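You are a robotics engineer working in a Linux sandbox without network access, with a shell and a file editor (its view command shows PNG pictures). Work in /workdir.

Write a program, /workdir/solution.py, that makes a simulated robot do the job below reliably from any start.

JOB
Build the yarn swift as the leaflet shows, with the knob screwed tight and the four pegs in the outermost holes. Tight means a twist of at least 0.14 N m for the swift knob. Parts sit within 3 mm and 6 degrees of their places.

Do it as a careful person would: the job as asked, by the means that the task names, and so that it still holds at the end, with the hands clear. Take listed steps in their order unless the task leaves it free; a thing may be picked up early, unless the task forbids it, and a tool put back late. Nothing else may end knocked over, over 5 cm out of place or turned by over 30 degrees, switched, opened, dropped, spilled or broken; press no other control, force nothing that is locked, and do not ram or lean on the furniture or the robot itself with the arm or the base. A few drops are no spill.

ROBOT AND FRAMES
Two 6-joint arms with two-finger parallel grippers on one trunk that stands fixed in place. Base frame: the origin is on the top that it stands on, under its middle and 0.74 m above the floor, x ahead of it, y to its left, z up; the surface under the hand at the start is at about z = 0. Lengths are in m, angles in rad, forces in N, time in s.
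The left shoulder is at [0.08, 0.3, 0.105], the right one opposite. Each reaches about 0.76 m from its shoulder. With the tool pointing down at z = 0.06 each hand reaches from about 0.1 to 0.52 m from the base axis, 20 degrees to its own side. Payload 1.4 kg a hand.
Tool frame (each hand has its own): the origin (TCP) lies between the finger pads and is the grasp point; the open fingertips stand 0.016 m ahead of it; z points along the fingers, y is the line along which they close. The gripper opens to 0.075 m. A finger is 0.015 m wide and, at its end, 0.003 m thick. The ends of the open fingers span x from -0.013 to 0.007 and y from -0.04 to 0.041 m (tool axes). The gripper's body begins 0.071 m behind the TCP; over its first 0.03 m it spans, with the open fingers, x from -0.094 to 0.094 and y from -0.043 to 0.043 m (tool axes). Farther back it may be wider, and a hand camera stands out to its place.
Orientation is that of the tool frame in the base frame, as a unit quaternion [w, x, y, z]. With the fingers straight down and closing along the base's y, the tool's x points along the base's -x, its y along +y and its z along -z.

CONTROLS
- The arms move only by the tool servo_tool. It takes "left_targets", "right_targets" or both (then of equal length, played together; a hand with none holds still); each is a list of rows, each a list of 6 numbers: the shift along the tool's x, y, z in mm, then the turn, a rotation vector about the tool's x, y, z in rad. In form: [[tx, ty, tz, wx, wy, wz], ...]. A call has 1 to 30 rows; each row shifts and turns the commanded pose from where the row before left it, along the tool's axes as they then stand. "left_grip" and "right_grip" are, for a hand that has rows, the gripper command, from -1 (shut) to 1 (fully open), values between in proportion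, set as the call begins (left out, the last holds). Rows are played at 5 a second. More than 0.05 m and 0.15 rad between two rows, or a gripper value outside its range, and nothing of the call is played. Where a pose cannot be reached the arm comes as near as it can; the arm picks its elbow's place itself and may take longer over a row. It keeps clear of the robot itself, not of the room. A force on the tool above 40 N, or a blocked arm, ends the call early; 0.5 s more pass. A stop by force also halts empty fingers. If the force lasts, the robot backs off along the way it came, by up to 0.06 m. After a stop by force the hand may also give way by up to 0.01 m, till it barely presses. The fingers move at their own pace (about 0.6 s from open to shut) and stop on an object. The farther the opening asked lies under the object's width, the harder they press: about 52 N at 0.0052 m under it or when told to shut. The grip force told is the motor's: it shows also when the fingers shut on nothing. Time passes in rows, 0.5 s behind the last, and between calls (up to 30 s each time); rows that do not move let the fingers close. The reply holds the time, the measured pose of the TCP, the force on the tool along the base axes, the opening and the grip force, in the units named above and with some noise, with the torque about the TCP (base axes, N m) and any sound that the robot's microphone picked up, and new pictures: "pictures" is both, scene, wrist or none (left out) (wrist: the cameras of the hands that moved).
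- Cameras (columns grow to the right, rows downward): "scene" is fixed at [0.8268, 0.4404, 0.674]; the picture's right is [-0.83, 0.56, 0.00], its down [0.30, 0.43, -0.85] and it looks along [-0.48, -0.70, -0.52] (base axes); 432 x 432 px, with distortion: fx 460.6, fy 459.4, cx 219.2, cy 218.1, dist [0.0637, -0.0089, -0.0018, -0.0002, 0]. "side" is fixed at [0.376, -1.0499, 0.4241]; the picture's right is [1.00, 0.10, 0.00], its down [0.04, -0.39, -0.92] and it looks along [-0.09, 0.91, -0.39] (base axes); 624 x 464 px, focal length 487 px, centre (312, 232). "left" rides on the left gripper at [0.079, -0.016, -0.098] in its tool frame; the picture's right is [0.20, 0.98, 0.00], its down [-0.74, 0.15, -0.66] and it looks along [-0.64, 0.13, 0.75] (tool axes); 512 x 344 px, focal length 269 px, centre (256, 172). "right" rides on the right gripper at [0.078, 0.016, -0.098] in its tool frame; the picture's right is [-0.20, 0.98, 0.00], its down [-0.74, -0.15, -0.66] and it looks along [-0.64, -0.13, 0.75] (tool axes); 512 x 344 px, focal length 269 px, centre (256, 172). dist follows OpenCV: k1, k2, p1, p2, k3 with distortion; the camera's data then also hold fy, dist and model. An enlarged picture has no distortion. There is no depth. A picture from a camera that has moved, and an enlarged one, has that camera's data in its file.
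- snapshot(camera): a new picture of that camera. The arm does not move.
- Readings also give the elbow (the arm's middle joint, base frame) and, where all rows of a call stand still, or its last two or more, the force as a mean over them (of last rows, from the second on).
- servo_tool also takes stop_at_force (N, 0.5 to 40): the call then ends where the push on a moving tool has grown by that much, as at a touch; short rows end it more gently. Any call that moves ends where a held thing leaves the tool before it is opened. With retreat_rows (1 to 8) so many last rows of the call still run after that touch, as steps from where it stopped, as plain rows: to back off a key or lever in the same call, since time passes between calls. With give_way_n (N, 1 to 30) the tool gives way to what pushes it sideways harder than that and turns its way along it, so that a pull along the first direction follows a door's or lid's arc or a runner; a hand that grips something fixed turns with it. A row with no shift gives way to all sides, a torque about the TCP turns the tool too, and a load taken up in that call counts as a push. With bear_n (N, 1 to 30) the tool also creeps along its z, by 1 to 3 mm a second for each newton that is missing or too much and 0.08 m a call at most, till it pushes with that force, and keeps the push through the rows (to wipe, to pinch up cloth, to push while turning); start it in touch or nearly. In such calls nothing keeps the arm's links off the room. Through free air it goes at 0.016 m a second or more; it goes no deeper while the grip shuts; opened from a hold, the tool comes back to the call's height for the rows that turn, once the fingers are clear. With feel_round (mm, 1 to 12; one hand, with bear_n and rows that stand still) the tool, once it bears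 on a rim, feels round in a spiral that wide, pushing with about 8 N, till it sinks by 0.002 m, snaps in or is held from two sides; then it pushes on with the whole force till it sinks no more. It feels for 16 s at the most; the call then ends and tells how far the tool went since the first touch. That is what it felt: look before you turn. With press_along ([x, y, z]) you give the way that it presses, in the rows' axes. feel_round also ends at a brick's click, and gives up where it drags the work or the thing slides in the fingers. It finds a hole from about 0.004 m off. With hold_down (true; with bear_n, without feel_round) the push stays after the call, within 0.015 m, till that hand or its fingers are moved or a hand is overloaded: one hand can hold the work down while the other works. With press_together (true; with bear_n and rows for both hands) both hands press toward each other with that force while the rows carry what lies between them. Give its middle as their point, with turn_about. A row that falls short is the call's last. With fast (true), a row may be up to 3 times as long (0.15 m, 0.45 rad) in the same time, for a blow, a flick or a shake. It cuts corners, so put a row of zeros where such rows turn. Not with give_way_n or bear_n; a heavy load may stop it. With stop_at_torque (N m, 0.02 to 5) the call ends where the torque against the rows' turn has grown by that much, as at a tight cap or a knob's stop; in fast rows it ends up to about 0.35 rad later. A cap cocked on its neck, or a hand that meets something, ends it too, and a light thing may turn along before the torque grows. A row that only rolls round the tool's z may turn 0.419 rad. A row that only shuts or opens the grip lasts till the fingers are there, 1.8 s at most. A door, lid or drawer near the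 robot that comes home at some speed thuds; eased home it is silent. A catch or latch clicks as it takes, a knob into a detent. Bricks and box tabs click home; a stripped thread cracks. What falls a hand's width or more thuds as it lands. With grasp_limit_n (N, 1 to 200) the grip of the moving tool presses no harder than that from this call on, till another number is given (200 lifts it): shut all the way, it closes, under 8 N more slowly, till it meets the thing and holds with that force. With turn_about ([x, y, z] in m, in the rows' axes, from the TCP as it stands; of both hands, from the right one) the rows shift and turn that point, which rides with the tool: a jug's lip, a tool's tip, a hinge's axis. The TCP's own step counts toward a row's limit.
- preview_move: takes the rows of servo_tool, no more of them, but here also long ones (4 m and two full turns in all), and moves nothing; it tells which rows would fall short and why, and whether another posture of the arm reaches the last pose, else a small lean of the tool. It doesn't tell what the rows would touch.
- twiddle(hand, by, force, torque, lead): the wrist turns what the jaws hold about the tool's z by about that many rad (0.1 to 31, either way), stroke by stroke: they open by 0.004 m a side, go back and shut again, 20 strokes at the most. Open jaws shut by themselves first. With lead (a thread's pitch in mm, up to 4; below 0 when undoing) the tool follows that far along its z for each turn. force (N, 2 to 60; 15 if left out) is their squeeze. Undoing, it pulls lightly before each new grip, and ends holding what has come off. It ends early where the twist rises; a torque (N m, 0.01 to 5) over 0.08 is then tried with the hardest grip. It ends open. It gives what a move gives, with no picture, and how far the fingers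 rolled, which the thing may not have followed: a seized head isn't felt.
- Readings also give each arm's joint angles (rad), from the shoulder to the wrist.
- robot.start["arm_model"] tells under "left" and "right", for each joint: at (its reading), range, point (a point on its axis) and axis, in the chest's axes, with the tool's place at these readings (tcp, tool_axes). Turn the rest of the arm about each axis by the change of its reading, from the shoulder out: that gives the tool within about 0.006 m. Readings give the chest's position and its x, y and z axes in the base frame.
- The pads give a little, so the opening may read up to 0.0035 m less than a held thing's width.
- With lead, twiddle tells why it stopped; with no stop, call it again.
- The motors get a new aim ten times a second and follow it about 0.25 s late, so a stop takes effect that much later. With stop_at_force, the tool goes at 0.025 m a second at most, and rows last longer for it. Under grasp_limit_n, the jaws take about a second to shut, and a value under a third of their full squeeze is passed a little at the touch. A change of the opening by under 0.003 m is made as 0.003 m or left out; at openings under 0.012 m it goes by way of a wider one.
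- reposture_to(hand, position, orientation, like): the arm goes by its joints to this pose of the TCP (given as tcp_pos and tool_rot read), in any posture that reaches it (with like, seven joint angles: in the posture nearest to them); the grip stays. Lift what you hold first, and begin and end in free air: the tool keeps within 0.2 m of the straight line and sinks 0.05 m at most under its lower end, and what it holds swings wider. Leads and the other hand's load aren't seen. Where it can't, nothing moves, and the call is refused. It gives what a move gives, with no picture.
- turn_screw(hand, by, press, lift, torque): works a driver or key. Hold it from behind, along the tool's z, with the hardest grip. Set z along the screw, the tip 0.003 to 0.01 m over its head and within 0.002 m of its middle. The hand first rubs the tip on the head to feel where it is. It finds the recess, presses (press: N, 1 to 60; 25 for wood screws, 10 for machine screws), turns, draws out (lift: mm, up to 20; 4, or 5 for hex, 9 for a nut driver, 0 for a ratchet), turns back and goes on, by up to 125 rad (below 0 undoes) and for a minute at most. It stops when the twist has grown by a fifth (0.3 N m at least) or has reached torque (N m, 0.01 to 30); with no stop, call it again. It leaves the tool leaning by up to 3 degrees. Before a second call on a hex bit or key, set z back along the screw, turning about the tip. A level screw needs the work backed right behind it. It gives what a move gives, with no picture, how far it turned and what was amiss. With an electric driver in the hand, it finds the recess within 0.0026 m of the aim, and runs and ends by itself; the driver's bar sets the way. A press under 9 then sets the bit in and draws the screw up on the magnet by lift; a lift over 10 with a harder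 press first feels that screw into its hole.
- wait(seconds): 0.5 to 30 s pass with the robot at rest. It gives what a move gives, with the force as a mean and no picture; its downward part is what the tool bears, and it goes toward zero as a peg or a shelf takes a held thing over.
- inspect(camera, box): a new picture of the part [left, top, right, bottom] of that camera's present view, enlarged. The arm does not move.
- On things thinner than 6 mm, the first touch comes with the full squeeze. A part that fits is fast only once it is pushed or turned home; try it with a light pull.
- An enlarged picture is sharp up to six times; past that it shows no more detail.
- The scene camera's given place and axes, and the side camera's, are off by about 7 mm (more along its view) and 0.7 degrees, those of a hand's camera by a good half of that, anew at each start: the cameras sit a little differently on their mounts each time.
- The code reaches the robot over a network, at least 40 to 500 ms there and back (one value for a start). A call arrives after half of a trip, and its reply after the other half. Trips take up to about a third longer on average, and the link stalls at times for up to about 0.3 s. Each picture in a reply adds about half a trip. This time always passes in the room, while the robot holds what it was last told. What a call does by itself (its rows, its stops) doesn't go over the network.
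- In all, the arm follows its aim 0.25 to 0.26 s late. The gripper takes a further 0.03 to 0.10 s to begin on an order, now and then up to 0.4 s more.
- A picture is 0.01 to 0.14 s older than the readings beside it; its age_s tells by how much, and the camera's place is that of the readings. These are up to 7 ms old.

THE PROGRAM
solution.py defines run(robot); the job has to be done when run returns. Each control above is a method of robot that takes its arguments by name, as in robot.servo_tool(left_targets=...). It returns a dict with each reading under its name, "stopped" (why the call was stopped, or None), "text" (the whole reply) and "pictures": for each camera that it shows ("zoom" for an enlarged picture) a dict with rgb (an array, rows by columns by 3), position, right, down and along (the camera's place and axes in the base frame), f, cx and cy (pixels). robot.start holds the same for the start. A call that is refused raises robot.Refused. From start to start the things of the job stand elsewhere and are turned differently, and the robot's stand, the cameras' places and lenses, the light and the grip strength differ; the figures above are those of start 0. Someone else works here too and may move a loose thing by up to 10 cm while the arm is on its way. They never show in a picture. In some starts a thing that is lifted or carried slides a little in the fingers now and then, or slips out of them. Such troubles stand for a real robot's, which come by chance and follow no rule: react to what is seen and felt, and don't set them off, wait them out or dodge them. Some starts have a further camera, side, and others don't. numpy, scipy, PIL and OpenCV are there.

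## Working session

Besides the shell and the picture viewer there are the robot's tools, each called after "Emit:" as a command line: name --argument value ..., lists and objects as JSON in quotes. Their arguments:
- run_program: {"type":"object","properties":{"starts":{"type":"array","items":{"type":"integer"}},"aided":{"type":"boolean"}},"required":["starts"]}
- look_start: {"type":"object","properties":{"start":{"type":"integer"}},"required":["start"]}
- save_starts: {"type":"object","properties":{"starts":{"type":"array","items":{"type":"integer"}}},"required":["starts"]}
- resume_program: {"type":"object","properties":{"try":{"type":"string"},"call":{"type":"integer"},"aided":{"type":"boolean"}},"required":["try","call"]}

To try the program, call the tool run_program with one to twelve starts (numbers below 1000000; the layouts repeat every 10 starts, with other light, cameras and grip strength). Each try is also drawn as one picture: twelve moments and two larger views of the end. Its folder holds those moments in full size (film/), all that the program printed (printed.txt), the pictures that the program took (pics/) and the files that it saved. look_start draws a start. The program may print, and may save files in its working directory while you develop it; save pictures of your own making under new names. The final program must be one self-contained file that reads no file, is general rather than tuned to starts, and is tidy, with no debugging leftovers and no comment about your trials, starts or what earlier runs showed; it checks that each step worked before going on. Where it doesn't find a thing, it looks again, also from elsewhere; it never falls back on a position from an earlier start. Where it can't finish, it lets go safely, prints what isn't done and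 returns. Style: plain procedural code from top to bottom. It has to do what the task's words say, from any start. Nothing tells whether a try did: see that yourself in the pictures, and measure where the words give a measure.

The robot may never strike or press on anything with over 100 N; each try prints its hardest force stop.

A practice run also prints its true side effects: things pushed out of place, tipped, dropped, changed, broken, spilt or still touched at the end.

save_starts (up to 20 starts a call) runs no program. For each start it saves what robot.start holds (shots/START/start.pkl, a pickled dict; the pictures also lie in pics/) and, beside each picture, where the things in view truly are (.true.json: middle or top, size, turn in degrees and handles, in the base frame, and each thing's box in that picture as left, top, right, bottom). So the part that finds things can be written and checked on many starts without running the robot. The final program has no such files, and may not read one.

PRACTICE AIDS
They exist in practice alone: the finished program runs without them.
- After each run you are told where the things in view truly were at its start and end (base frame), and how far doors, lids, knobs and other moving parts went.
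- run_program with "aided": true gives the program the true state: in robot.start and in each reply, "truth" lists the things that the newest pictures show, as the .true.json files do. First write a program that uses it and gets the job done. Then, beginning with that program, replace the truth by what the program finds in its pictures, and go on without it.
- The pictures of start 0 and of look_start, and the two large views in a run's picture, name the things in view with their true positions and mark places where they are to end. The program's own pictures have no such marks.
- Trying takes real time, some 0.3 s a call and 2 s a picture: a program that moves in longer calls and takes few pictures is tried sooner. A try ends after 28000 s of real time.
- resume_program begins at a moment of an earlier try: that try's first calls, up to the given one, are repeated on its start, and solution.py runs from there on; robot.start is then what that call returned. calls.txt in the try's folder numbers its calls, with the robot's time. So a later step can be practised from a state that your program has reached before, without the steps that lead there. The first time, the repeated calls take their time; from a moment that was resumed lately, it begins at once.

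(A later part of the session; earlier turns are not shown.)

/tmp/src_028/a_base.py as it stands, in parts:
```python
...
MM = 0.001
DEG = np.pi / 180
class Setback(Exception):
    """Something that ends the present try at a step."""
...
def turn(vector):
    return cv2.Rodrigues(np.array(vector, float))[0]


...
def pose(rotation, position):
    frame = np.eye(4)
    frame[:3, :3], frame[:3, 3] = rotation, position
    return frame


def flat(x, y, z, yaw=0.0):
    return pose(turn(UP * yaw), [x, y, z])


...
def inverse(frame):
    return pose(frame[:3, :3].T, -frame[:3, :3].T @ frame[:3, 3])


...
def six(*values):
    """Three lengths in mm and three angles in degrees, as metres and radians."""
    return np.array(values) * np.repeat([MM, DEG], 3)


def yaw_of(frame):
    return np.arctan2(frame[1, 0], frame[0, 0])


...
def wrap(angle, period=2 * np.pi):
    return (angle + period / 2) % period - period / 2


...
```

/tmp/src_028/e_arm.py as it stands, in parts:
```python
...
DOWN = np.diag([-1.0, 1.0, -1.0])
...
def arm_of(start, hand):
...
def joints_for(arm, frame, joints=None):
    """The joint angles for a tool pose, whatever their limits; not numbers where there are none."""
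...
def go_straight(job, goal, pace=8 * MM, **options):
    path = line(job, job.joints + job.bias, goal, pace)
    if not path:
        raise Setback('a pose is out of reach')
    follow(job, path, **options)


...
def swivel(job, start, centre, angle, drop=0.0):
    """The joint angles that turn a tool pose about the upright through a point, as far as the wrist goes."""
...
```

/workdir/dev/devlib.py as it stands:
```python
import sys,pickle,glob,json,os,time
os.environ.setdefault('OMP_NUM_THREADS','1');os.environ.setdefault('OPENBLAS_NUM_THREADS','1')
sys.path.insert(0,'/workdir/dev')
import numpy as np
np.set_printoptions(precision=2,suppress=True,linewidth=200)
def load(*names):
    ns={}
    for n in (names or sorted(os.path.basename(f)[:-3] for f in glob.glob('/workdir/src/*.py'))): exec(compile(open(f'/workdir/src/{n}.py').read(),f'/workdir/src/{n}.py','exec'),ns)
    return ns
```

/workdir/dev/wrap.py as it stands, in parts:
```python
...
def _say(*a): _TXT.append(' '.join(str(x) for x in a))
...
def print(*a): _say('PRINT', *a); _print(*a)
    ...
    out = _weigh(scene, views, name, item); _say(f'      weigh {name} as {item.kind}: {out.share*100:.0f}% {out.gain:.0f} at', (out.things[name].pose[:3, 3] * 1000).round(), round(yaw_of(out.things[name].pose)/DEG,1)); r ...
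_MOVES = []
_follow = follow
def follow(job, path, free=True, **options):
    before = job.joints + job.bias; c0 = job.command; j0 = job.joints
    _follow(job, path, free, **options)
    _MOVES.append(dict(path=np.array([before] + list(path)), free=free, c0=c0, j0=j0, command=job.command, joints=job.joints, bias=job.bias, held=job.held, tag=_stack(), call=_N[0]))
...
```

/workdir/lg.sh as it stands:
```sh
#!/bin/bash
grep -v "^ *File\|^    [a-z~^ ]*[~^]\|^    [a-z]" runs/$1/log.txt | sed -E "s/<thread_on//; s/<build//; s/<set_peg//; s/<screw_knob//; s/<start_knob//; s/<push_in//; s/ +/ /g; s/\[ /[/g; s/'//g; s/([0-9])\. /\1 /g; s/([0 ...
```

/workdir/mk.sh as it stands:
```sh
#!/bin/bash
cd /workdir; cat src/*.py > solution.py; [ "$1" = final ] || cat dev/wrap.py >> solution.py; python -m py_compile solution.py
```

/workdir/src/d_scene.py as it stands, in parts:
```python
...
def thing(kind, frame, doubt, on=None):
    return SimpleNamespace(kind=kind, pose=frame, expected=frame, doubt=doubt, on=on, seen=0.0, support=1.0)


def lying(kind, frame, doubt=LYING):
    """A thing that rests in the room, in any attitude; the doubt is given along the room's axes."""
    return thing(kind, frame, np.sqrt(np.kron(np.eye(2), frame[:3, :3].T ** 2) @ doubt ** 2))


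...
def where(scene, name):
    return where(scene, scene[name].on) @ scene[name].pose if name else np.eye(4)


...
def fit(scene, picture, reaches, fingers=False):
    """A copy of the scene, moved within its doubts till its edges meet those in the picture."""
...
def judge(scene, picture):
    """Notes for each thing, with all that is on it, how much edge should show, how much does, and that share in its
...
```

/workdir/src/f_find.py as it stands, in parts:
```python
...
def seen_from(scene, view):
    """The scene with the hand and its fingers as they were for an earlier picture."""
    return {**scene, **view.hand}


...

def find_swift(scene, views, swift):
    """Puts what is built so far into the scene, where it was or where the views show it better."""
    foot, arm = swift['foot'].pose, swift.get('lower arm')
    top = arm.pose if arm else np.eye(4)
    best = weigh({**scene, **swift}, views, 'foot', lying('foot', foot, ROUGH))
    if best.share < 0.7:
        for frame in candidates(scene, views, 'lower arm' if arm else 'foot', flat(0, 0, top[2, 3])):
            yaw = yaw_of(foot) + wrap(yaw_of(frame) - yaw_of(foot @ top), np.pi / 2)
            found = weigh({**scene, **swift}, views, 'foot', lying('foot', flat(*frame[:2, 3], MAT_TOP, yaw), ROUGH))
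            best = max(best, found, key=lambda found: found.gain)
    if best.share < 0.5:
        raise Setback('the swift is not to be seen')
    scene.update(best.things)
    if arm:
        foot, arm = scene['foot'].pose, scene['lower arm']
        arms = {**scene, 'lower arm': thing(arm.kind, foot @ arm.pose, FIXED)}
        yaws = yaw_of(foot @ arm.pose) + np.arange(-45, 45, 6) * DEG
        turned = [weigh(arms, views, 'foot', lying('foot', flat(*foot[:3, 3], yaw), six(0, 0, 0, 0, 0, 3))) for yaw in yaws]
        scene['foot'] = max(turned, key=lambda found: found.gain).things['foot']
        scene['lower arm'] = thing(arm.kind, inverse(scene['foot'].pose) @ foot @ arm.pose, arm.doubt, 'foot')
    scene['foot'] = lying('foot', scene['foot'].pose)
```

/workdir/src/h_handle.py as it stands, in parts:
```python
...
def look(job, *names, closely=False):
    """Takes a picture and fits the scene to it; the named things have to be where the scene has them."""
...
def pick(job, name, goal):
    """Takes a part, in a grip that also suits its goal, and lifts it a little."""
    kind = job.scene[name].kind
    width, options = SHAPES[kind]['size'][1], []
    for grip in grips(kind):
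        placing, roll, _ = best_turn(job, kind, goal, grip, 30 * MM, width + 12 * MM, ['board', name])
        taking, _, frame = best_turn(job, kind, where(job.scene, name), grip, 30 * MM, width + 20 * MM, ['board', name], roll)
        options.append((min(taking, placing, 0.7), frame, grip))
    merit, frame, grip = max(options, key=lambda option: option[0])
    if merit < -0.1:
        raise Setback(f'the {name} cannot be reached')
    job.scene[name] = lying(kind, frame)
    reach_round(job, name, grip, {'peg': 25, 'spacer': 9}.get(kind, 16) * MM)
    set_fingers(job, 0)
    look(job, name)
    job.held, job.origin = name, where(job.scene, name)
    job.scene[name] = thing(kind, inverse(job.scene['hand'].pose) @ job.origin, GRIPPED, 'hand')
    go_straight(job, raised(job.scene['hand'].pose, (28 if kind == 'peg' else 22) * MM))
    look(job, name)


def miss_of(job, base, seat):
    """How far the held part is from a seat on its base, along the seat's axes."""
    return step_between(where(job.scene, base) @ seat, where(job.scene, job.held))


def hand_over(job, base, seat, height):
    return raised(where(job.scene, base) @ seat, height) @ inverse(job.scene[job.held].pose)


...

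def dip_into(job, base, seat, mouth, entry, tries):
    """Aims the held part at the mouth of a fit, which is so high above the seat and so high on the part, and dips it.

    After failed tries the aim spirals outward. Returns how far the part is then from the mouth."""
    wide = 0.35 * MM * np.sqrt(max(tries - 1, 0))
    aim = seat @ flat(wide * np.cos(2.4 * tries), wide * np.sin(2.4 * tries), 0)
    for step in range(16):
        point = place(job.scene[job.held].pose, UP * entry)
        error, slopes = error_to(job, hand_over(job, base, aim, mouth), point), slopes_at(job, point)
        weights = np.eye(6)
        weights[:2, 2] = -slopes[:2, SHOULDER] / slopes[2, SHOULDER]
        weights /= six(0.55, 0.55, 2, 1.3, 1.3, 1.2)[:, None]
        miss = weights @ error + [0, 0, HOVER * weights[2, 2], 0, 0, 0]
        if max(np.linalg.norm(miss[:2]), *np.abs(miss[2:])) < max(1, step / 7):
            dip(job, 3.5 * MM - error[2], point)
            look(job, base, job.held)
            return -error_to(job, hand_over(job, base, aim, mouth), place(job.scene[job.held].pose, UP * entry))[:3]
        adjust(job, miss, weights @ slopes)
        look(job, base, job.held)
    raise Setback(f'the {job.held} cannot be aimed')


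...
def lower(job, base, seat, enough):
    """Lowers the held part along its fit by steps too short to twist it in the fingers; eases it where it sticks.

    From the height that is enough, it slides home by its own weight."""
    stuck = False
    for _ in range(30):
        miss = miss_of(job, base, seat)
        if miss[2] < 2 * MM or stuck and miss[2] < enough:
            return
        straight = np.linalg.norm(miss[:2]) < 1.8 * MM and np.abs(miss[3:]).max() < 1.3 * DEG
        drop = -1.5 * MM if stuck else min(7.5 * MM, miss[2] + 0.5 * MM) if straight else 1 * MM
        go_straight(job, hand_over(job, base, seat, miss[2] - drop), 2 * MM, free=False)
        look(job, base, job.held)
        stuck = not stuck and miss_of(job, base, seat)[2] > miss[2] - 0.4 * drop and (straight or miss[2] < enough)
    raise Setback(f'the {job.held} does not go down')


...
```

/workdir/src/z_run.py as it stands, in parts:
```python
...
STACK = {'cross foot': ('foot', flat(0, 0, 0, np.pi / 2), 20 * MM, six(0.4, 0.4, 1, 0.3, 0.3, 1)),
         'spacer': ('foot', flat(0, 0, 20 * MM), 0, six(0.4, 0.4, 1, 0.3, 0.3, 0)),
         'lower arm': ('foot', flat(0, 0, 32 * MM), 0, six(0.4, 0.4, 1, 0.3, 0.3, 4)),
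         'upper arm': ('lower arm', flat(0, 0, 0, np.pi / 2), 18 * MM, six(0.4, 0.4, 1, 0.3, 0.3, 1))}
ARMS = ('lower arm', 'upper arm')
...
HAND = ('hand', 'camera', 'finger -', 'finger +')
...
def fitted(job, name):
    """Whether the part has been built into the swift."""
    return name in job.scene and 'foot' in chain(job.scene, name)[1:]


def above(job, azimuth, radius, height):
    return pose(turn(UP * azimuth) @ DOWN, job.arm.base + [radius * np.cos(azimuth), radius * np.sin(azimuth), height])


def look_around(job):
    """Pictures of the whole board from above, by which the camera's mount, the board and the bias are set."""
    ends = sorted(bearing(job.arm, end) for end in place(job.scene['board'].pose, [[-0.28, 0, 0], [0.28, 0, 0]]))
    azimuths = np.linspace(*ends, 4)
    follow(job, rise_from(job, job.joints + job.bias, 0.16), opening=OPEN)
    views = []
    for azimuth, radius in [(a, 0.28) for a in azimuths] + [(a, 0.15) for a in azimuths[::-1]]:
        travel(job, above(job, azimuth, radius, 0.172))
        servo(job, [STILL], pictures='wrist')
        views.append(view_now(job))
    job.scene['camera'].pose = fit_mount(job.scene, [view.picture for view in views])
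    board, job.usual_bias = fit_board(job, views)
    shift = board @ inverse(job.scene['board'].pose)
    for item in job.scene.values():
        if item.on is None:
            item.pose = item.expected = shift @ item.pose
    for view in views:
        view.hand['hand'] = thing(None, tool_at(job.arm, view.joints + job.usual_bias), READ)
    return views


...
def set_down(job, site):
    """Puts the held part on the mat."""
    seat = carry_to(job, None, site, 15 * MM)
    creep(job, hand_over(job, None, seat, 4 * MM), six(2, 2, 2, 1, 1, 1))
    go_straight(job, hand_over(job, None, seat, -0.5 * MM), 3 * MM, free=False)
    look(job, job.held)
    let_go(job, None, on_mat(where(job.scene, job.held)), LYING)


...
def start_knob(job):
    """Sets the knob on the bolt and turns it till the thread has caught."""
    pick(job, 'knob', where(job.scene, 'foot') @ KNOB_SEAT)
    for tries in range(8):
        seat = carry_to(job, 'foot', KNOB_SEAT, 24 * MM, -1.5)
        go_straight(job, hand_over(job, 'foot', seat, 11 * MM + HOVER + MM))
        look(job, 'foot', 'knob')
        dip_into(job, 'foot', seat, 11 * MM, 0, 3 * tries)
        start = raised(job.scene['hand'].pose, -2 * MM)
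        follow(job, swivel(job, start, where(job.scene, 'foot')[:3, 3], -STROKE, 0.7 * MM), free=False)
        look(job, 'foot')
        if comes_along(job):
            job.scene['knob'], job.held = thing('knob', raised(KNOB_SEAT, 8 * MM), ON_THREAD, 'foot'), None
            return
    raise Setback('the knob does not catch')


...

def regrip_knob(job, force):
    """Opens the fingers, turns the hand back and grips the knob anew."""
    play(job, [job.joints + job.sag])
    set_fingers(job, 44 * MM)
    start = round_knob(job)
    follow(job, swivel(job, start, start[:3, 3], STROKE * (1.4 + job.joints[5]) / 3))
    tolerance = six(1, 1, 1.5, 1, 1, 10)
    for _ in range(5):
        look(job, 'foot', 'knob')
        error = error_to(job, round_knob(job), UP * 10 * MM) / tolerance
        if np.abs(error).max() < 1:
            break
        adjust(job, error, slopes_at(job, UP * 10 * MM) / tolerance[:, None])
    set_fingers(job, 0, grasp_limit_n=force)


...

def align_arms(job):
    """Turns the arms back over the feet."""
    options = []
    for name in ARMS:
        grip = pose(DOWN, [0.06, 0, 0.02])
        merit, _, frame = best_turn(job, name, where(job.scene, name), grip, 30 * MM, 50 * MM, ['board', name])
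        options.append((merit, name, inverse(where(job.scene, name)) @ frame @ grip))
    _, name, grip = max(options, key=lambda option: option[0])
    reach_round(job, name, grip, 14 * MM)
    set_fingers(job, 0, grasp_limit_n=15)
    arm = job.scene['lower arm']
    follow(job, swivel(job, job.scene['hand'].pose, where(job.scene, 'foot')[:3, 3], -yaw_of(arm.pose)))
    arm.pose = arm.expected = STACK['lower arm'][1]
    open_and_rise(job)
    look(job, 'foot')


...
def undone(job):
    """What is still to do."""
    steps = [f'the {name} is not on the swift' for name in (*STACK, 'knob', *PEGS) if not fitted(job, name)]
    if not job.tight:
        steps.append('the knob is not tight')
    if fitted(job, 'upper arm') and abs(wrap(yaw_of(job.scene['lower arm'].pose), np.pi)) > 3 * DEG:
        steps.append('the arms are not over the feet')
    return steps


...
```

```bash
cd /workdir; python - <<'E'
s=open('src/z_run.py').read()
old=s[s.index('def above'):s.index('def look_around')]
new='''def above(job, azimuth, radius):
    """A pose from which the camera overlooks the board, with the fingers higher than the pegs."""
    return pose(np.eye(3), job.arm.base) @ flat(0, 0, 0.168, azimuth) @ pose(turn([0, -5 * DEG, 0]) @ DOWN, [radius, 0, 0])


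'''
s=s.replace(old,new).replace("above(job, azimuth, radius, 0.172)","above(job, azimuth, radius)")
open('src/z_run.py','w').write(s)
E
./mk.sh; python - <<'E'
import sys; sys.path.insert(0,'/workdir/dev')
from devlib import load; import pickle, numpy as np
G=load(); globals().update(G)
st, LOG, calls = pickle.load(open('/workdir/runs/028_start0/log.pkl','rb'))
job=SimpleNamespace(arm=arm_of(st,'right'))
for r in (0.15,0.28):
    j=joints_for(job.arm,above(job,0.5,r)); print(r,j.round(2),above(job,0.5,r)[:3,2:].T)
E
```

```text
0.15 [ 0.5  -0.36  1.93  1.48  1.57 -0.  ] [[ 0.08  0.04 -1.  ]
 [ 0.19 -0.23  0.17]]
0.28 [ 0.5   0.13  1.5   1.42  1.57 -0.  ] [[ 0.08  0.04 -1.  ]
 [ 0.31 -0.17  0.17]]
```

Emit:
run_program --starts '[0,2,4,7]' --aided true

```text
start 0: the program ran to its end; ended at 1248 s after 590 calls; force stops 0; side effects: none; picture: runs/029_start0/film.png
truly, at the start (base frame, m): swift foot middle [0.233, -0.35, 0.038], turned 90.0 degrees; cross foot middle [0.258, -0.59, 0.018], turned -180.0 degrees; nylon spacer middle [0.178, -0.515, 0.014], turned -90.0 degrees; swift arm middle [0.363, -0.335, 0.017], turned 90.0 degrees; swift arm middle [0.426, -0.335, 0.017], turned 90.0 degrees; yarn peg middle [0.388, -0.075, 0.056], turned -90.0 degrees; yarn peg middle [0.333, -0.075, 0.056], turned -90.0 degrees; yarn peg middle [0.278, -0.075, 0.056], turned -90.0 degrees; yarn peg middle [0.223, -0.075, 0.056], turned -90.0 degrees; swift knob middle [0.208, -0.175, 0.02], turned -90.0 degrees; swift parts board middle [0.288, -0.35, 0.013], turned 90.0 degrees
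truly, at the end (base frame, m): swift foot middle [0.227, -0.325, 0.038], turned 128.0 degrees; cross foot middle [0.227, -0.325, 0.018], turned -142.0 degrees; nylon spacer middle [0.227, -0.325, 0.034], turned -31.0 degrees; swift arm middle [0.227, -0.325, 0.049], turned 126.0 degrees; swift arm middle [0.227, -0.324, 0.049], turned 36.0 degrees; yarn peg middle [0.372, -0.218, 0.088], turned -118.0 degrees; yarn peg middle [0.122, -0.179, 0.088], turned -55.0 degrees; yarn peg middle [0.332, -0.471, 0.088], turned -175.0 degrees; yarn peg middle [0.082, -0.43, 0.088], turned 128.0 degrees; swift knob middle [0.227, -0.325, 0.071], turned -37.0 degrees; swift parts board middle [0.288, -0.35, 0.013], turned 90.0 degrees; yarn swift leaflet middle [-0.141, -0.308, 0.133], turned 95.0 degrees; red napkin middle [0.155, -0.774, 0.022], its own corners [[0.244, -0.859, 0.019], [0.245, -0.694, 0.004], [0.076, -0.693, 0.031], [0.08, -0.859, 0.039]], 42% lying open; napkin tray middle [0.073, -0.775, 0.02], turned 90.0 degrees; blue napkin middle [-0.01, -0.777, 0.021], its own corners [[0.064, -0.859, 0.004], [0.067, -0.695, 0.042], [-0.095, -0.691, 0.029], [-0.075, -0.859, 0.004]], 40% lying open
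the swift is built

start 2: the program ran to its end; ended at 1152 s after 584 calls; force stops 0; side effects: none; picture: runs/029_start2/film.png
truly, at the start (base frame, m): swift foot middle [0.233, -0.3, 0.038], turned 90.0 degrees; cross foot middle [0.258, -0.54, 0.018], turned -180.0 degrees; nylon spacer middle [0.178, -0.465, 0.014], turned -90.0 degrees; swift arm middle [0.363, -0.285, 0.017], turned 90.0 degrees; swift arm middle [0.426, -0.285, 0.017], turned 90.0 degrees; yarn peg middle [0.388, -0.025, 0.056], turned -90.0 degrees; yarn peg middle [0.333, -0.025, 0.056], turned -90.0 degrees; yarn peg middle [0.278, -0.025, 0.056], turned -90.0 degrees; yarn peg middle [0.223, -0.025, 0.056], turned -90.0 degrees; swift knob middle [0.208, -0.125, 0.02], turned -90.0 degrees; swift parts board middle [0.288, -0.3, 0.013], turned 90.0 degrees; crate sign middle [0.179, 0.09, -0.203], turned 90.0 degrees; cross wall middle [0.211, -0.07, -0.217], turned 90.0 degrees
truly, at the end (base frame, m): swift foot middle [0.227, -0.288, 0.038], turned 47.0 degrees; cross foot middle [0.227, -0.288, 0.018], turned 138.0 degrees; nylon spacer middle [0.227, -0.288, 0.034], turned -29.0 degrees; swift arm middle [0.227, -0.289, 0.049], turned 47.0 degrees; swift arm middle [0.227, -0.289, 0.049], turned 139.0 degrees; yarn peg middle [0.35, -0.157, 0.088], turned -102.0 degrees; yarn peg middle [0.091, -0.17, 0.088], turned -56.0 degrees; yarn peg middle [0.363, -0.408, 0.088], turned -161.0 degrees; yarn peg middle [0.105, -0.421, 0.088], turned -178.0 degrees; swift knob middle [0.227, -0.288, 0.071], turned -29.0 degrees; swift parts board middle [0.288, -0.3, 0.013], turned 90.0 degrees; yarn swift leaflet middle [-0.143, -0.288, 0.133], turned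 98.0 degrees; red napkin middle [0.155, -0.724, 0.022], its own corners [[0.244, -0.809, 0.019], [0.245, -0.644, 0.004], [0.076, -0.643, 0.031], [0.08, -0.809, 0.039]], 42% lying open; napkin tray middle [0.073, -0.725, 0.02], turned 90.0 degrees; blue napkin middle [-0.01, -0.727, 0.021], its own corners [[0.064, -0.809, 0.004], [0.067, -0.645, 0.042], [-0.095, -0.641, 0.029], [-0.075, -0.809, 0.004]], 40% lying open; mast knob middle [0.168, -0.43, -0.244], turned -90.0 degrees
the peg 4 is not where it was
the swift is built

start 4: the program ran to its end; ended at 1291 s after 614 calls; force stops 0; side effects: none; picture: runs/029_start4/film.png
truly, at the start (base frame, m): swift foot middle [0.233, -0.3, 0.038], turned 90.0 degrees; cross foot middle [0.258, -0.54, 0.018], turned -180.0 degrees; nylon spacer middle [0.178, -0.465, 0.014], turned -90.0 degrees; swift arm middle [0.363, -0.285, 0.017], turned 90.0 degrees; swift arm middle [0.426, -0.285, 0.017], turned 90.0 degrees; yarn peg middle [0.388, -0.025, 0.056], turned -90.0 degrees; yarn peg middle [0.333, -0.025, 0.056], turned -90.0 degrees; yarn peg middle [0.278, -0.025, 0.056], turned -90.0 degrees; yarn peg middle [0.223, -0.025, 0.056], turned -90.0 degrees; swift knob middle [0.208, -0.125, 0.02], turned -90.0 degrees; swift parts board middle [0.288, -0.3, 0.013], turned 90.0 degrees
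truly, at the end (base frame, m): swift foot middle [0.233, -0.289, 0.038], turned 46.0 degrees; cross foot middle [0.233, -0.289, 0.018], turned 137.0 degrees; nylon spacer middle [0.233, -0.289, 0.034], turned -28.0 degrees; swift arm middle [0.233, -0.289, 0.049], turned 44.0 degrees; swift arm middle [0.233, -0.289, 0.049], turned 133.0 degrees; yarn peg middle [0.362, -0.163, 0.088], turned -106.0 degrees; yarn peg middle [0.111, -0.158, 0.088], turned -62.0 degrees; yarn peg middle [0.355, -0.422, 0.088], turned -167.0 degrees; yarn peg middle [0.105, -0.416, 0.088], turned 149.0 degrees; swift knob middle [0.233, -0.289, 0.071], turned -30.0 degrees; swift parts board middle [0.288, -0.3, 0.013], turned 90.0 degrees; yarn swift leaflet middle [-0.139, -0.277, 0.133], turned 91.0 degrees; red napkin middle [0.155, -0.724, 0.022], its own corners [[0.244, -0.809, 0.019], [0.245, -0.644, 0.004], [0.076, -0.643, 0.031], [0.08, -0.809, 0.039]], 42% lying open; napkin tray middle [0.073, -0.725, 0.02], turned 90.0 degrees; blue napkin middle [-0.01, -0.727, 0.021], its own corners [[0.064, -0.809, 0.004], [0.067, -0.645, 0.042], [-0.095, -0.641, 0.029], [-0.075, -0.809, 0.004]], 40% lying open
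the swift is built

start 7: the program ran to its end; ended at 1325 s after 571 calls; force stops 0; side effects: none; picture: runs/029_start7/film.png
truly, at the start (base frame, m): swift foot middle [0.233, -0.3, 0.038], turned 90.0 degrees; cross foot middle [0.258, -0.54, 0.018], turned 180.0 degrees; nylon spacer middle [0.178, -0.465, 0.014], turned -90.0 degrees; swift arm middle [0.363, -0.285, 0.017], turned 90.0 degrees; swift arm middle [0.426, -0.285, 0.017], turned 90.0 degrees; yarn peg middle [0.388, -0.025, 0.056], turned -90.0 degrees; yarn peg middle [0.333, -0.025, 0.056], turned -90.0 degrees; yarn peg middle [0.278, -0.025, 0.056], turned -90.0 degrees; yarn peg middle [0.223, -0.025, 0.056], turned -90.0 degrees; swift knob middle [0.208, -0.125, 0.02], turned -90.0 degrees; swift parts board middle [0.288, -0.3, 0.013], turned 90.0 degrees
truly, at the end (base frame, m): swift foot middle [0.229, -0.302, 0.038], turned 132.0 degrees; cross foot middle [0.229, -0.302, 0.018], turned -137.0 degrees; nylon spacer middle [0.229, -0.303, 0.034], turned -32.0 degrees; swift arm middle [0.228, -0.302, 0.049], turned 133.0 degrees; swift arm middle [0.229, -0.302, 0.049], turned 42.0 degrees; yarn peg middle [0.362, -0.181, 0.088], turned -108.0 degrees; yarn peg middle [0.106, -0.17, 0.088], turned -47.0 degrees; yarn peg middle [0.35, -0.434, 0.088], turned -167.0 degrees; yarn peg middle [0.096, -0.423, 0.088], turned 177.0 degrees; swift knob middle [0.229, -0.302, 0.071], turned -108.0 degrees; swift parts board middle [0.288, -0.3, 0.013], turned 90.0 degrees; red napkin middle [0.155, -0.724, 0.022], its own corners [[0.244, -0.809, 0.019], [0.245, -0.644, 0.004], [0.076, -0.643, 0.031], [0.08, -0.809, 0.039]], 42% lying open; yarn swift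 leaflet middle [-0.137, -0.278, 0.133], turned 82.0 degrees; napkin tray middle [0.073, -0.725, 0.02], turned 90.0 degrees; blue napkin middle [-0.01, -0.727, 0.021], its own corners [[0.064, -0.809, 0.004], [0.067, -0.645, 0.042], [-0.095, -0.641, 0.029], [-0.075, -0.809, 0.004]], 40% lying open
the swift is built
```

```bash
cd /workdir; cat > dev/sm.py <<'E'
"""python dev/sm.py RUNPREFIX : a compact summary of the logs"""
import sys, glob, re, collections
for d in sorted(glob.glob(f'/workdir/runs/{sys.argv[1]}*')):
    try: L=open(d+'/log.txt').read().split('\n')
    except OSError: print(d,'no log'); continue
    steps=[]; tor=[]
    for l in L:
        m=re.match(r'#(\d+) c(\d+) (\S+) \[(.*?)\]',l)
        if m:
            k=m.group(3).split('<')[0]
            k={'dip_into':'d','lower':'l','regrip_knob':'r','align_arms':'ALIGN'}.get(k)
            if m.group(3).startswith('carry_to'): steps.append([m.group(4).replace(' ','')[:6]+'#'+m.group(1),collections.Counter()])
            if k and steps: steps[-1][1][k]+=1
        elif l.startswith('PRINT') or 'STOP' in l and 'torque grew' not in l or l.startswith('   TEXT'): steps.append(['<<'+l.strip()[:110]+'>>',collections.Counter()])
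        elif l.startswith('   torque'): tor.append(float(l.split()[1]))
    F=max(max(abs(float(v)) for v in m.split()) for m in re.findall(r' F\[([^\]]*)\]',"\n".join(L)))
    print(d.split('/')[-1],' '.join(n+''.join(f' {k}{v}' for k,v in c.items())+';' for n,c in steps),'Fmax',F,'T',[t for t in tor if t>0.05][-4:])
E
python dev/sm.py 029; python -c "
from PIL import Image
im=Image.open('runs/029_start4/film.png'); print(im.size); w,h=im.size
im.crop((0,h*0.55,w,h)).resize((1200,int(1200*h*0.45/w))).save('/tmp/o.png')"; grep -h "SURVEY\|weigh" runs/029_start4/log.txt | tail -42 | cut -c1-90
```

```text
029_start0 foot#4; crossf#11 d4 l11; spacer#33 d1 l6; lowera#47 d4 l4; uppera#62 d4 l4; knob#77 d5 r21; peg4#113 d4 l3; peg3#127 d4 l2; peg2#140 d8 l3; peg1#158 d10 l2 ALIGN2; <<PRINT the swift is built>>; Fmax 10.0 T [0.32, 0.29, 0.34, 0.47]
029_start2 foot#4; crossf#11 d10 l7; spacer#35 d2 l6; lowera#50 d2 l9; uppera#68 d2 l3; knob#80 d5 r22; <<PRINT the peg 4 is not where it was>> ALIGN1; peg4#121 d10 l3; peg3#141 d8 l2; peg2#158 d7 l4; peg1#176 d4 l2; <<PRINT the swift is built>>; Fmax 10.0 T [0.27, 0.32, 0.34, 0.6]
029_start4 foot#4; crossf#11 d1 l8; spacer#27 d3 l6; lowera#43 d1 l5; uppera#56 d3 l19; knob#85 d4 r22; peg4#121 d14 l2; peg3#144 d6 l2; peg2#159 d9 l3; peg1#178 d3 l2 ALIGN2; <<PRINT the swift is built>>; Fmax 10.0 T [0.32, 0.3, 0.38, 0.06]
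029_start7 foot#4; crossf#11 d4 l13; spacer#35 d2 l6; lowera#50 d9 l5; uppera#71 d9 l3; knob#90 d7 r23; peg4#130 d7 l3; peg3#147 d7 l2; peg2#163 d5 l4; peg1#179 d9 l2; <<PRINT the swift is built>>; Fmax 10.0 T [0.31, 0.27, 0.34, 0.5]
(1280, 1000)
      weigh foot as foot: 39% -504 at [ 239. -287.    8.] 3.0
      weigh foot as foot: 41% -423 at [ 239. -287.    8.] 9.0
      weigh foot as foot: 41% -369 at [ 239. -287.    8.] 15.0
      weigh foot as foot: 48% -51 at [ 239. -287.    8.] 21.0
      weigh foot as foot: 52% 85 at [ 239. -287.    8.] 27.1
      weigh foot as foot: 55% 217 at [ 239. -287.    8.] 33.3
      weigh foot as foot: 59% 403 at [ 239. -287.    8.] 41.5
      weigh foot as foot: 62% 539 at [ 239. -287.    8.] 42.0
      weigh foot as foot: 54% 170 at [ 239. -287.    8.] 53.9
      weigh foot as foot: 53% 162 at [ 239. -287.    8.] 56.9
      weigh foot as foot: 51% 60 at [ 239. -287.    8.] 63.2
      weigh foot as foot: 49% -31 at [ 239. -287.    8.] 69.4
      weigh foot as foot: 45% -202 at [ 239. -287.    8.] 75.1
      weigh foot as foot: 43% -292 at [ 239. -287.    8.] 80.9
      weigh foot as foot: 40% -444 at [ 239. -287.    8.] 86.8
      weigh rack as rack: 92% 1328 at [313. -22.   8.] 179.8
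      weigh peg 1 as peg: 94% 376 at [-180.   -0.    3.] 0.0
      weigh peg 2 as peg: 94% 494 at [180.   0.   2.] -0.0
      weigh peg 3 as peg: 92% 216 at [-180.   -0.    2.] 0.0
      weigh peg 4 as peg: 96% 554 at [180.  -0.   2.] 0.0
SURVEY c 614 bias [ -1.  -6.  -4. -24. -22.  31.]
      weigh foot as foot: 75% 3509 at [ 239. -287.    8.] 42.9
      weigh foot as foot: 38% -527 at [ 239. -287.    8.] -0.4
      weigh foot as foot: 40% -442 at [ 239. -287.    8.] 5.6
      weigh foot as foot: 43% -307 at [ 239. -287.    8.] 11.6
      weigh foot as foot: 46% -128 at [ 239. -287.    8.] 17.6
      weigh foot as foot: 52% 88 at [ 239. -287.    8.] 23.3
      weigh foot as foot: 54% 189 at [ 239. -287.    8.] 29.8
      weigh foot as foot: 55% 230 at [ 239. -287.    8.] 34.9
      weigh foot as foot: 53% 141 at [ 239. -287.    8.] 38.5
      weigh foot as foot: 72% 1009 at [ 239. -287.    8.] 45.8
      weigh foot as foot: 61% 450 at [ 239. -287.    8.] 52.6
      weigh foot as foot: 51% 81 at [ 239. -287.    8.] 58.5
      weigh foot as foot: 47% -124 at [ 239. -287.    8.] 65.4
      weigh foot as foot: 45% -177 at [ 239. -287.    8.] 71.7
      weigh foot as foot: 40% -407 at [ 239. -287.    8.] 77.5
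      weigh foot as foot: 40% -434 at [ 239. -287.    8.] 83.6
      weigh rack as rack: 94% 1424 at [311. -22.   8.] -179.9
      weigh peg 1 as peg: 91% 293 at [-180.   -0.    2.] 0.0
      weigh peg 2 as peg: 94% 525 at [180.   0.   3.] -0.0
      weigh peg 3 as peg: 92% 234 at [-180.   -0.    2.] -0.0
      weigh peg 4 as peg: 96% 570 at [180.  -0.   2.] 0.0
```

View /tmp/o.png

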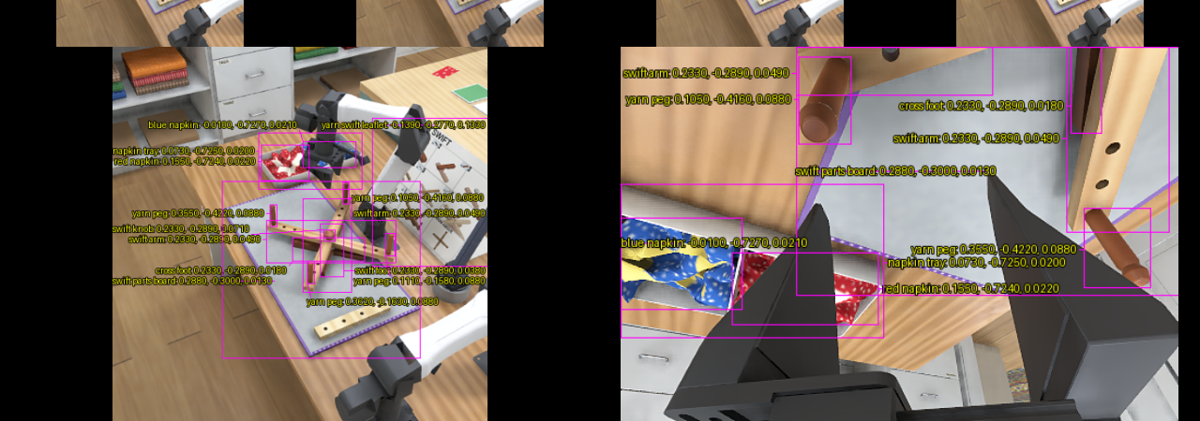

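```bash
cd /workdir; cp -r src /tmp/src_029; ./lg.sh 029_start2 130 | grep -v weigh | grep -B3 -A1 "PRINT the peg"; ./lg.sh 029_start4 110 | grep -v weigh | sed -n '61,81p'; grep torque runs/029_start4/log.txt | awk '{printf "%s/%s ", $2,$3}'
```

```text
 torque -0.1 1.0
#112 c350 screw_knob [None] w44.2 F[0 -0 -2] 
#113 c353 reach_round<pick [None] w37.1 F[2 -0 9] g[-28.5 7.9 -46.5 1.6 -2.7 -2.0] {peg 4: (21, 0.1)}
PRINT the peg 4 is not where it was
SURVEY c 372 bias [-0 -4 -7 20 9 45]
#59 c161 dip_into [upper arm] w29.8 F[4 -1 -0] [0.7 0.2 22.1 0.1 -0.2 -0.0] try0 
#60 c163 dip_into [upper arm] w29.8 F[-1 -1 -0] [-1.7 -0.4 16.0 -1.2 1.9 -0.5] try0 
#61 c165 lower [upper arm] w29.8 F[4 -1 -0] [-0.2 -0.3 15.8 0 -0.2 -0.1] 
#62 c167 lower [upper arm] w29.8 F[0 -0 4] [-0.9 -0.2 10.5 0.0 0.1 0.4] 
#63 c169 lower [upper arm] w29.8 F[2 -1 10] [-1.1 -0.3 10.2 0.4 0.4 0.0] 
#64 c171 lower [upper arm] w29.8 F[-3 0 -2] [-0.7 -0.3 10.5 -0.2 0.4 -0.3] 
#65 c173 lower [upper arm] w29.8 F[3 -2 10] [-0.7 -0.1 10.5 -0.1 0.4 0.1 ] 
#66 c175 lower [upper arm] w29.8 F[3 -2 -1] [0.3 -0.4 10.7 -0.1 -0.1 -0.0] 
#67 c177 lower [upper arm] w29.8 F[-0 -2 10] [-0.1 -0.3 10.4 -0.1 -0.1 -0.0] 
#68 c179 lower [upper arm] w29.8 F[-3 2 -4] [0.0 -0.5 10.3 -0.0 0.2 -0.0] 
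#69 c181 lower [upper arm] w29.8 F[0 -3 10] [-0.2 -0.5 10.2 -0.0 0.2 -0.0] 
#70 c183 lower [upper arm] w29.8 F[0 -0 -5] [0.0 -0.5 11.1 -0.2 0.1 -0.5 ] 
#71 c185 lower [upper arm] w29.8 F[1 -2 10] [-0.2 -0.4 10.3 0.0 0.1 0.1] 
#72 c187 lower [upper arm] w29.8 F[-2 -1 -3] [0.0 -0.5 11.6 -0.1 0.1 -0.1] 
#73 c189 lower [upper arm] w29.8 F[2 -2 9] [-0.1 -0.5 10.3 -0.1 0.0 -0.1] 
#74 c191 lower [upper arm] w29.8 F[-0 -1 -4] [0.0 -0.5 10.7 -0.0 0.1 0.2 ] 
#75 c193 lower [upper arm] w29.8 F[2 -3 10] [-0.0 -0.0 10.5 -0.1 0.2 0.1] 
#76 c195 lower [upper arm] w29.8 F[3 0 -3] [0.1 -0.5 11.2 0.0 -0.2 -0.0] 
#77 c197 lower [upper arm] w29.8 F[0 -2 10] [-0.1 -0.3 10.3 0.0 -0.2 -0.1] 
#78 c199 lower [upper arm] w29.8 F[-3 0 -2] [-0.3 -0.4 10.4 -0.1 0.1 0.0] 
#79 c201 lower [upper arm] w29.8 F[-0 -0 1] [-0.6 1.1 1.8 -0.0 0.5 -0.0] 
servo_tool/stopped 0.21/8.5 0.27/9.1 0.26/7.8 0.28/8.4 0.32/7.8 0.3/7.8 0.38/8.5 0.06/1.1 
```

```bash
cd /workdir; python - <<'E'
def sub(path, old, new, count=1):
    s=open(path).read()
    assert old in s, (path, old)
    open(path,'w').write(s.replace(old,new,count))
s=open('src/f_find.py').read()
a=s.index("    if arm:\n        foot, arm = scene['foot'].pose")
s=s[:a]+'''    scene['foot'] = lying('foot', scene['foot'].pose)
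    if arm:
        sights = [(fit(seen_from(scene, view), view.picture, (10, 5, 3)), view.picture) for view in views[1:3] + views[-3:-1]]
        angle = max(np.arange(-45, 45, 1.5) * DEG, key=lambda angle: sum(judge(feet_turned(sight, angle), picture) for sight, picture in sights))
        scene.update(feet_turned(scene, angle))

'''
s=s.replace('''def find_swift(''','''def feet_turned(scene, angle):
    """The scene with the feet turned under the arms, so that these lie at that angle to them."""
    foot, arm = scene['foot'].pose, scene['lower arm']
    turned = foot @ flat(0, 0, 0, yaw_of(arm.pose) - angle)
    return {**scene, 'foot': lying('foot', turned), 'lower arm': thing(arm.kind, inverse(turned) @ foot @ arm.pose, arm.doubt, 'foot')}


def find_swift(''')
open('src/f_find.py','w').write(s)
sub('src/h_handle.py',"{'peg': 25, 'spacer': 9}","{'peg': 45, 'spacer': 9}")
sub('src/h_handle.py','''    wide = 0.35 * MM * np.sqrt(max(tries - 1, 0))
    aim = seat @ flat(wide * np.cos(2.4 * tries), wide * np.sin(2.4 * tries), 0)
''','''    room = 2 if job.scene[job.held].kind == 'peg' else 1
    aim = aside(seat, room * 0.35 * MM * np.sqrt(max(tries - 1, 0)), tries)
''')
sub('src/h_handle.py',"weights /= six(0.55, 0.55, 2, 1.3, 1.3, 1.2)[:, None]","weights /= six(0.55 * room, 0.55 * room, 2, 1.3 * room, 1.3 * room, 1.2 * room)[:, None]")
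sub('src/h_handle.py','''def dip_into(''','''def aside(seat, width, tries):
    """A seat shifted sideways, each time in another direction."""
    return seat @ flat(width * np.cos(2.4 * tries), width * np.sin(2.4 * tries), 0)


def dip_into(''')
s=open('src/h_handle.py').read()
a=s.index('    stuck = False'); b=s.index("    raise Setback(f'the {job.held} does not go down')")
s=s[:a]+'''    stuck, tries = False, 0
    for _ in range(40):
        miss = miss_of(job, base, seat)
        if miss[2] < 2 * MM or stuck and miss[2] < enough:
            return
        straight = np.linalg.norm(miss[:2]) < 1.8 * MM and np.abs(miss[3:]).max() < 1.3 * DEG
        drop = -1.5 * MM if stuck else min(7.5 * MM, miss[2] + 0.5 * MM) if straight else 1 * MM
        go_straight(job, hand_over(job, base, aside(seat, 1.2 * MM * (tries > 1), tries), miss[2] - drop), 2 * MM, free=False)
        look(job, base, job.held)
        sunk = miss[2] - miss_of(job, base, seat)[2]
        stuck = not stuck and sunk < 0.4 * drop and (straight or miss[2] < enough)
        tries = 0 if sunk > 3 * MM else tries + stuck
'''+s[b:]
open('src/h_handle.py','w').write(s)
sub('src/z_run.py','''    arm = job.scene['lower arm']
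    follow(job, swivel(job, job.scene['hand'].pose, where(job.scene, 'foot')[:3, 3], -yaw_of(arm.pose)))
    arm.pose = arm.expected = STACK['lower arm'][1]
''','''    arm, angle = job.scene['lower arm'], arms_askew(job)
    follow(job, swivel(job, job.scene['hand'].pose, where(job.scene, 'foot')[:3, 3], -angle))
    arm.pose = arm.expected = arm.pose @ flat(0, 0, 0, -angle)
''')
sub('src/z_run.py','''def align_arms(job):''','''def arms_askew(job):
    """The angle of the arms to the feet."""
    return np.mean([wrap(yaw_of(inverse(job.scene['foot'].pose) @ where(job.scene, name)) - turned, np.pi)
                    for name, turned in zip(ARMS, (0, np.pi / 2))])


def align_arms(job):''')
sub('src/z_run.py',"abs(wrap(yaw_of(job.scene['lower arm'].pose), np.pi)) > 3 * DEG","abs(arms_askew(job)) > 2.5 * DEG")
sub('dev/wrap.py',"_MOVES = []\n","""_survey = survey
def survey(job):
    t = _time.process_time(); _survey(job); _say('SURVEYED', f'{_time.process_time() - t:.0f}s', [(n, i.on) for n, i in job.scene.items() if n not in HAND], 'askew', arms_askew(job) / DEG if fitted(job, 'upper arm') else '')
_MOVES = []
""")
sub('dev/sm.py',"'align_arms':'ALIGN'}.get(k)","'align_arms':'ALIGN'}.get(k)")
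sub('dev/sm.py',"        elif l.startswith('   torque')","        elif l.startswith('SURVEYED'): steps.append(['S'+l.split()[1]+('(%.1f)'%float(l.split()[-1]) if l.split()[-1]!='askew' else ''),collections.Counter()])\n        elif l.startswith('   torque')")
E
./mk.sh
```

```text
(no output)
```

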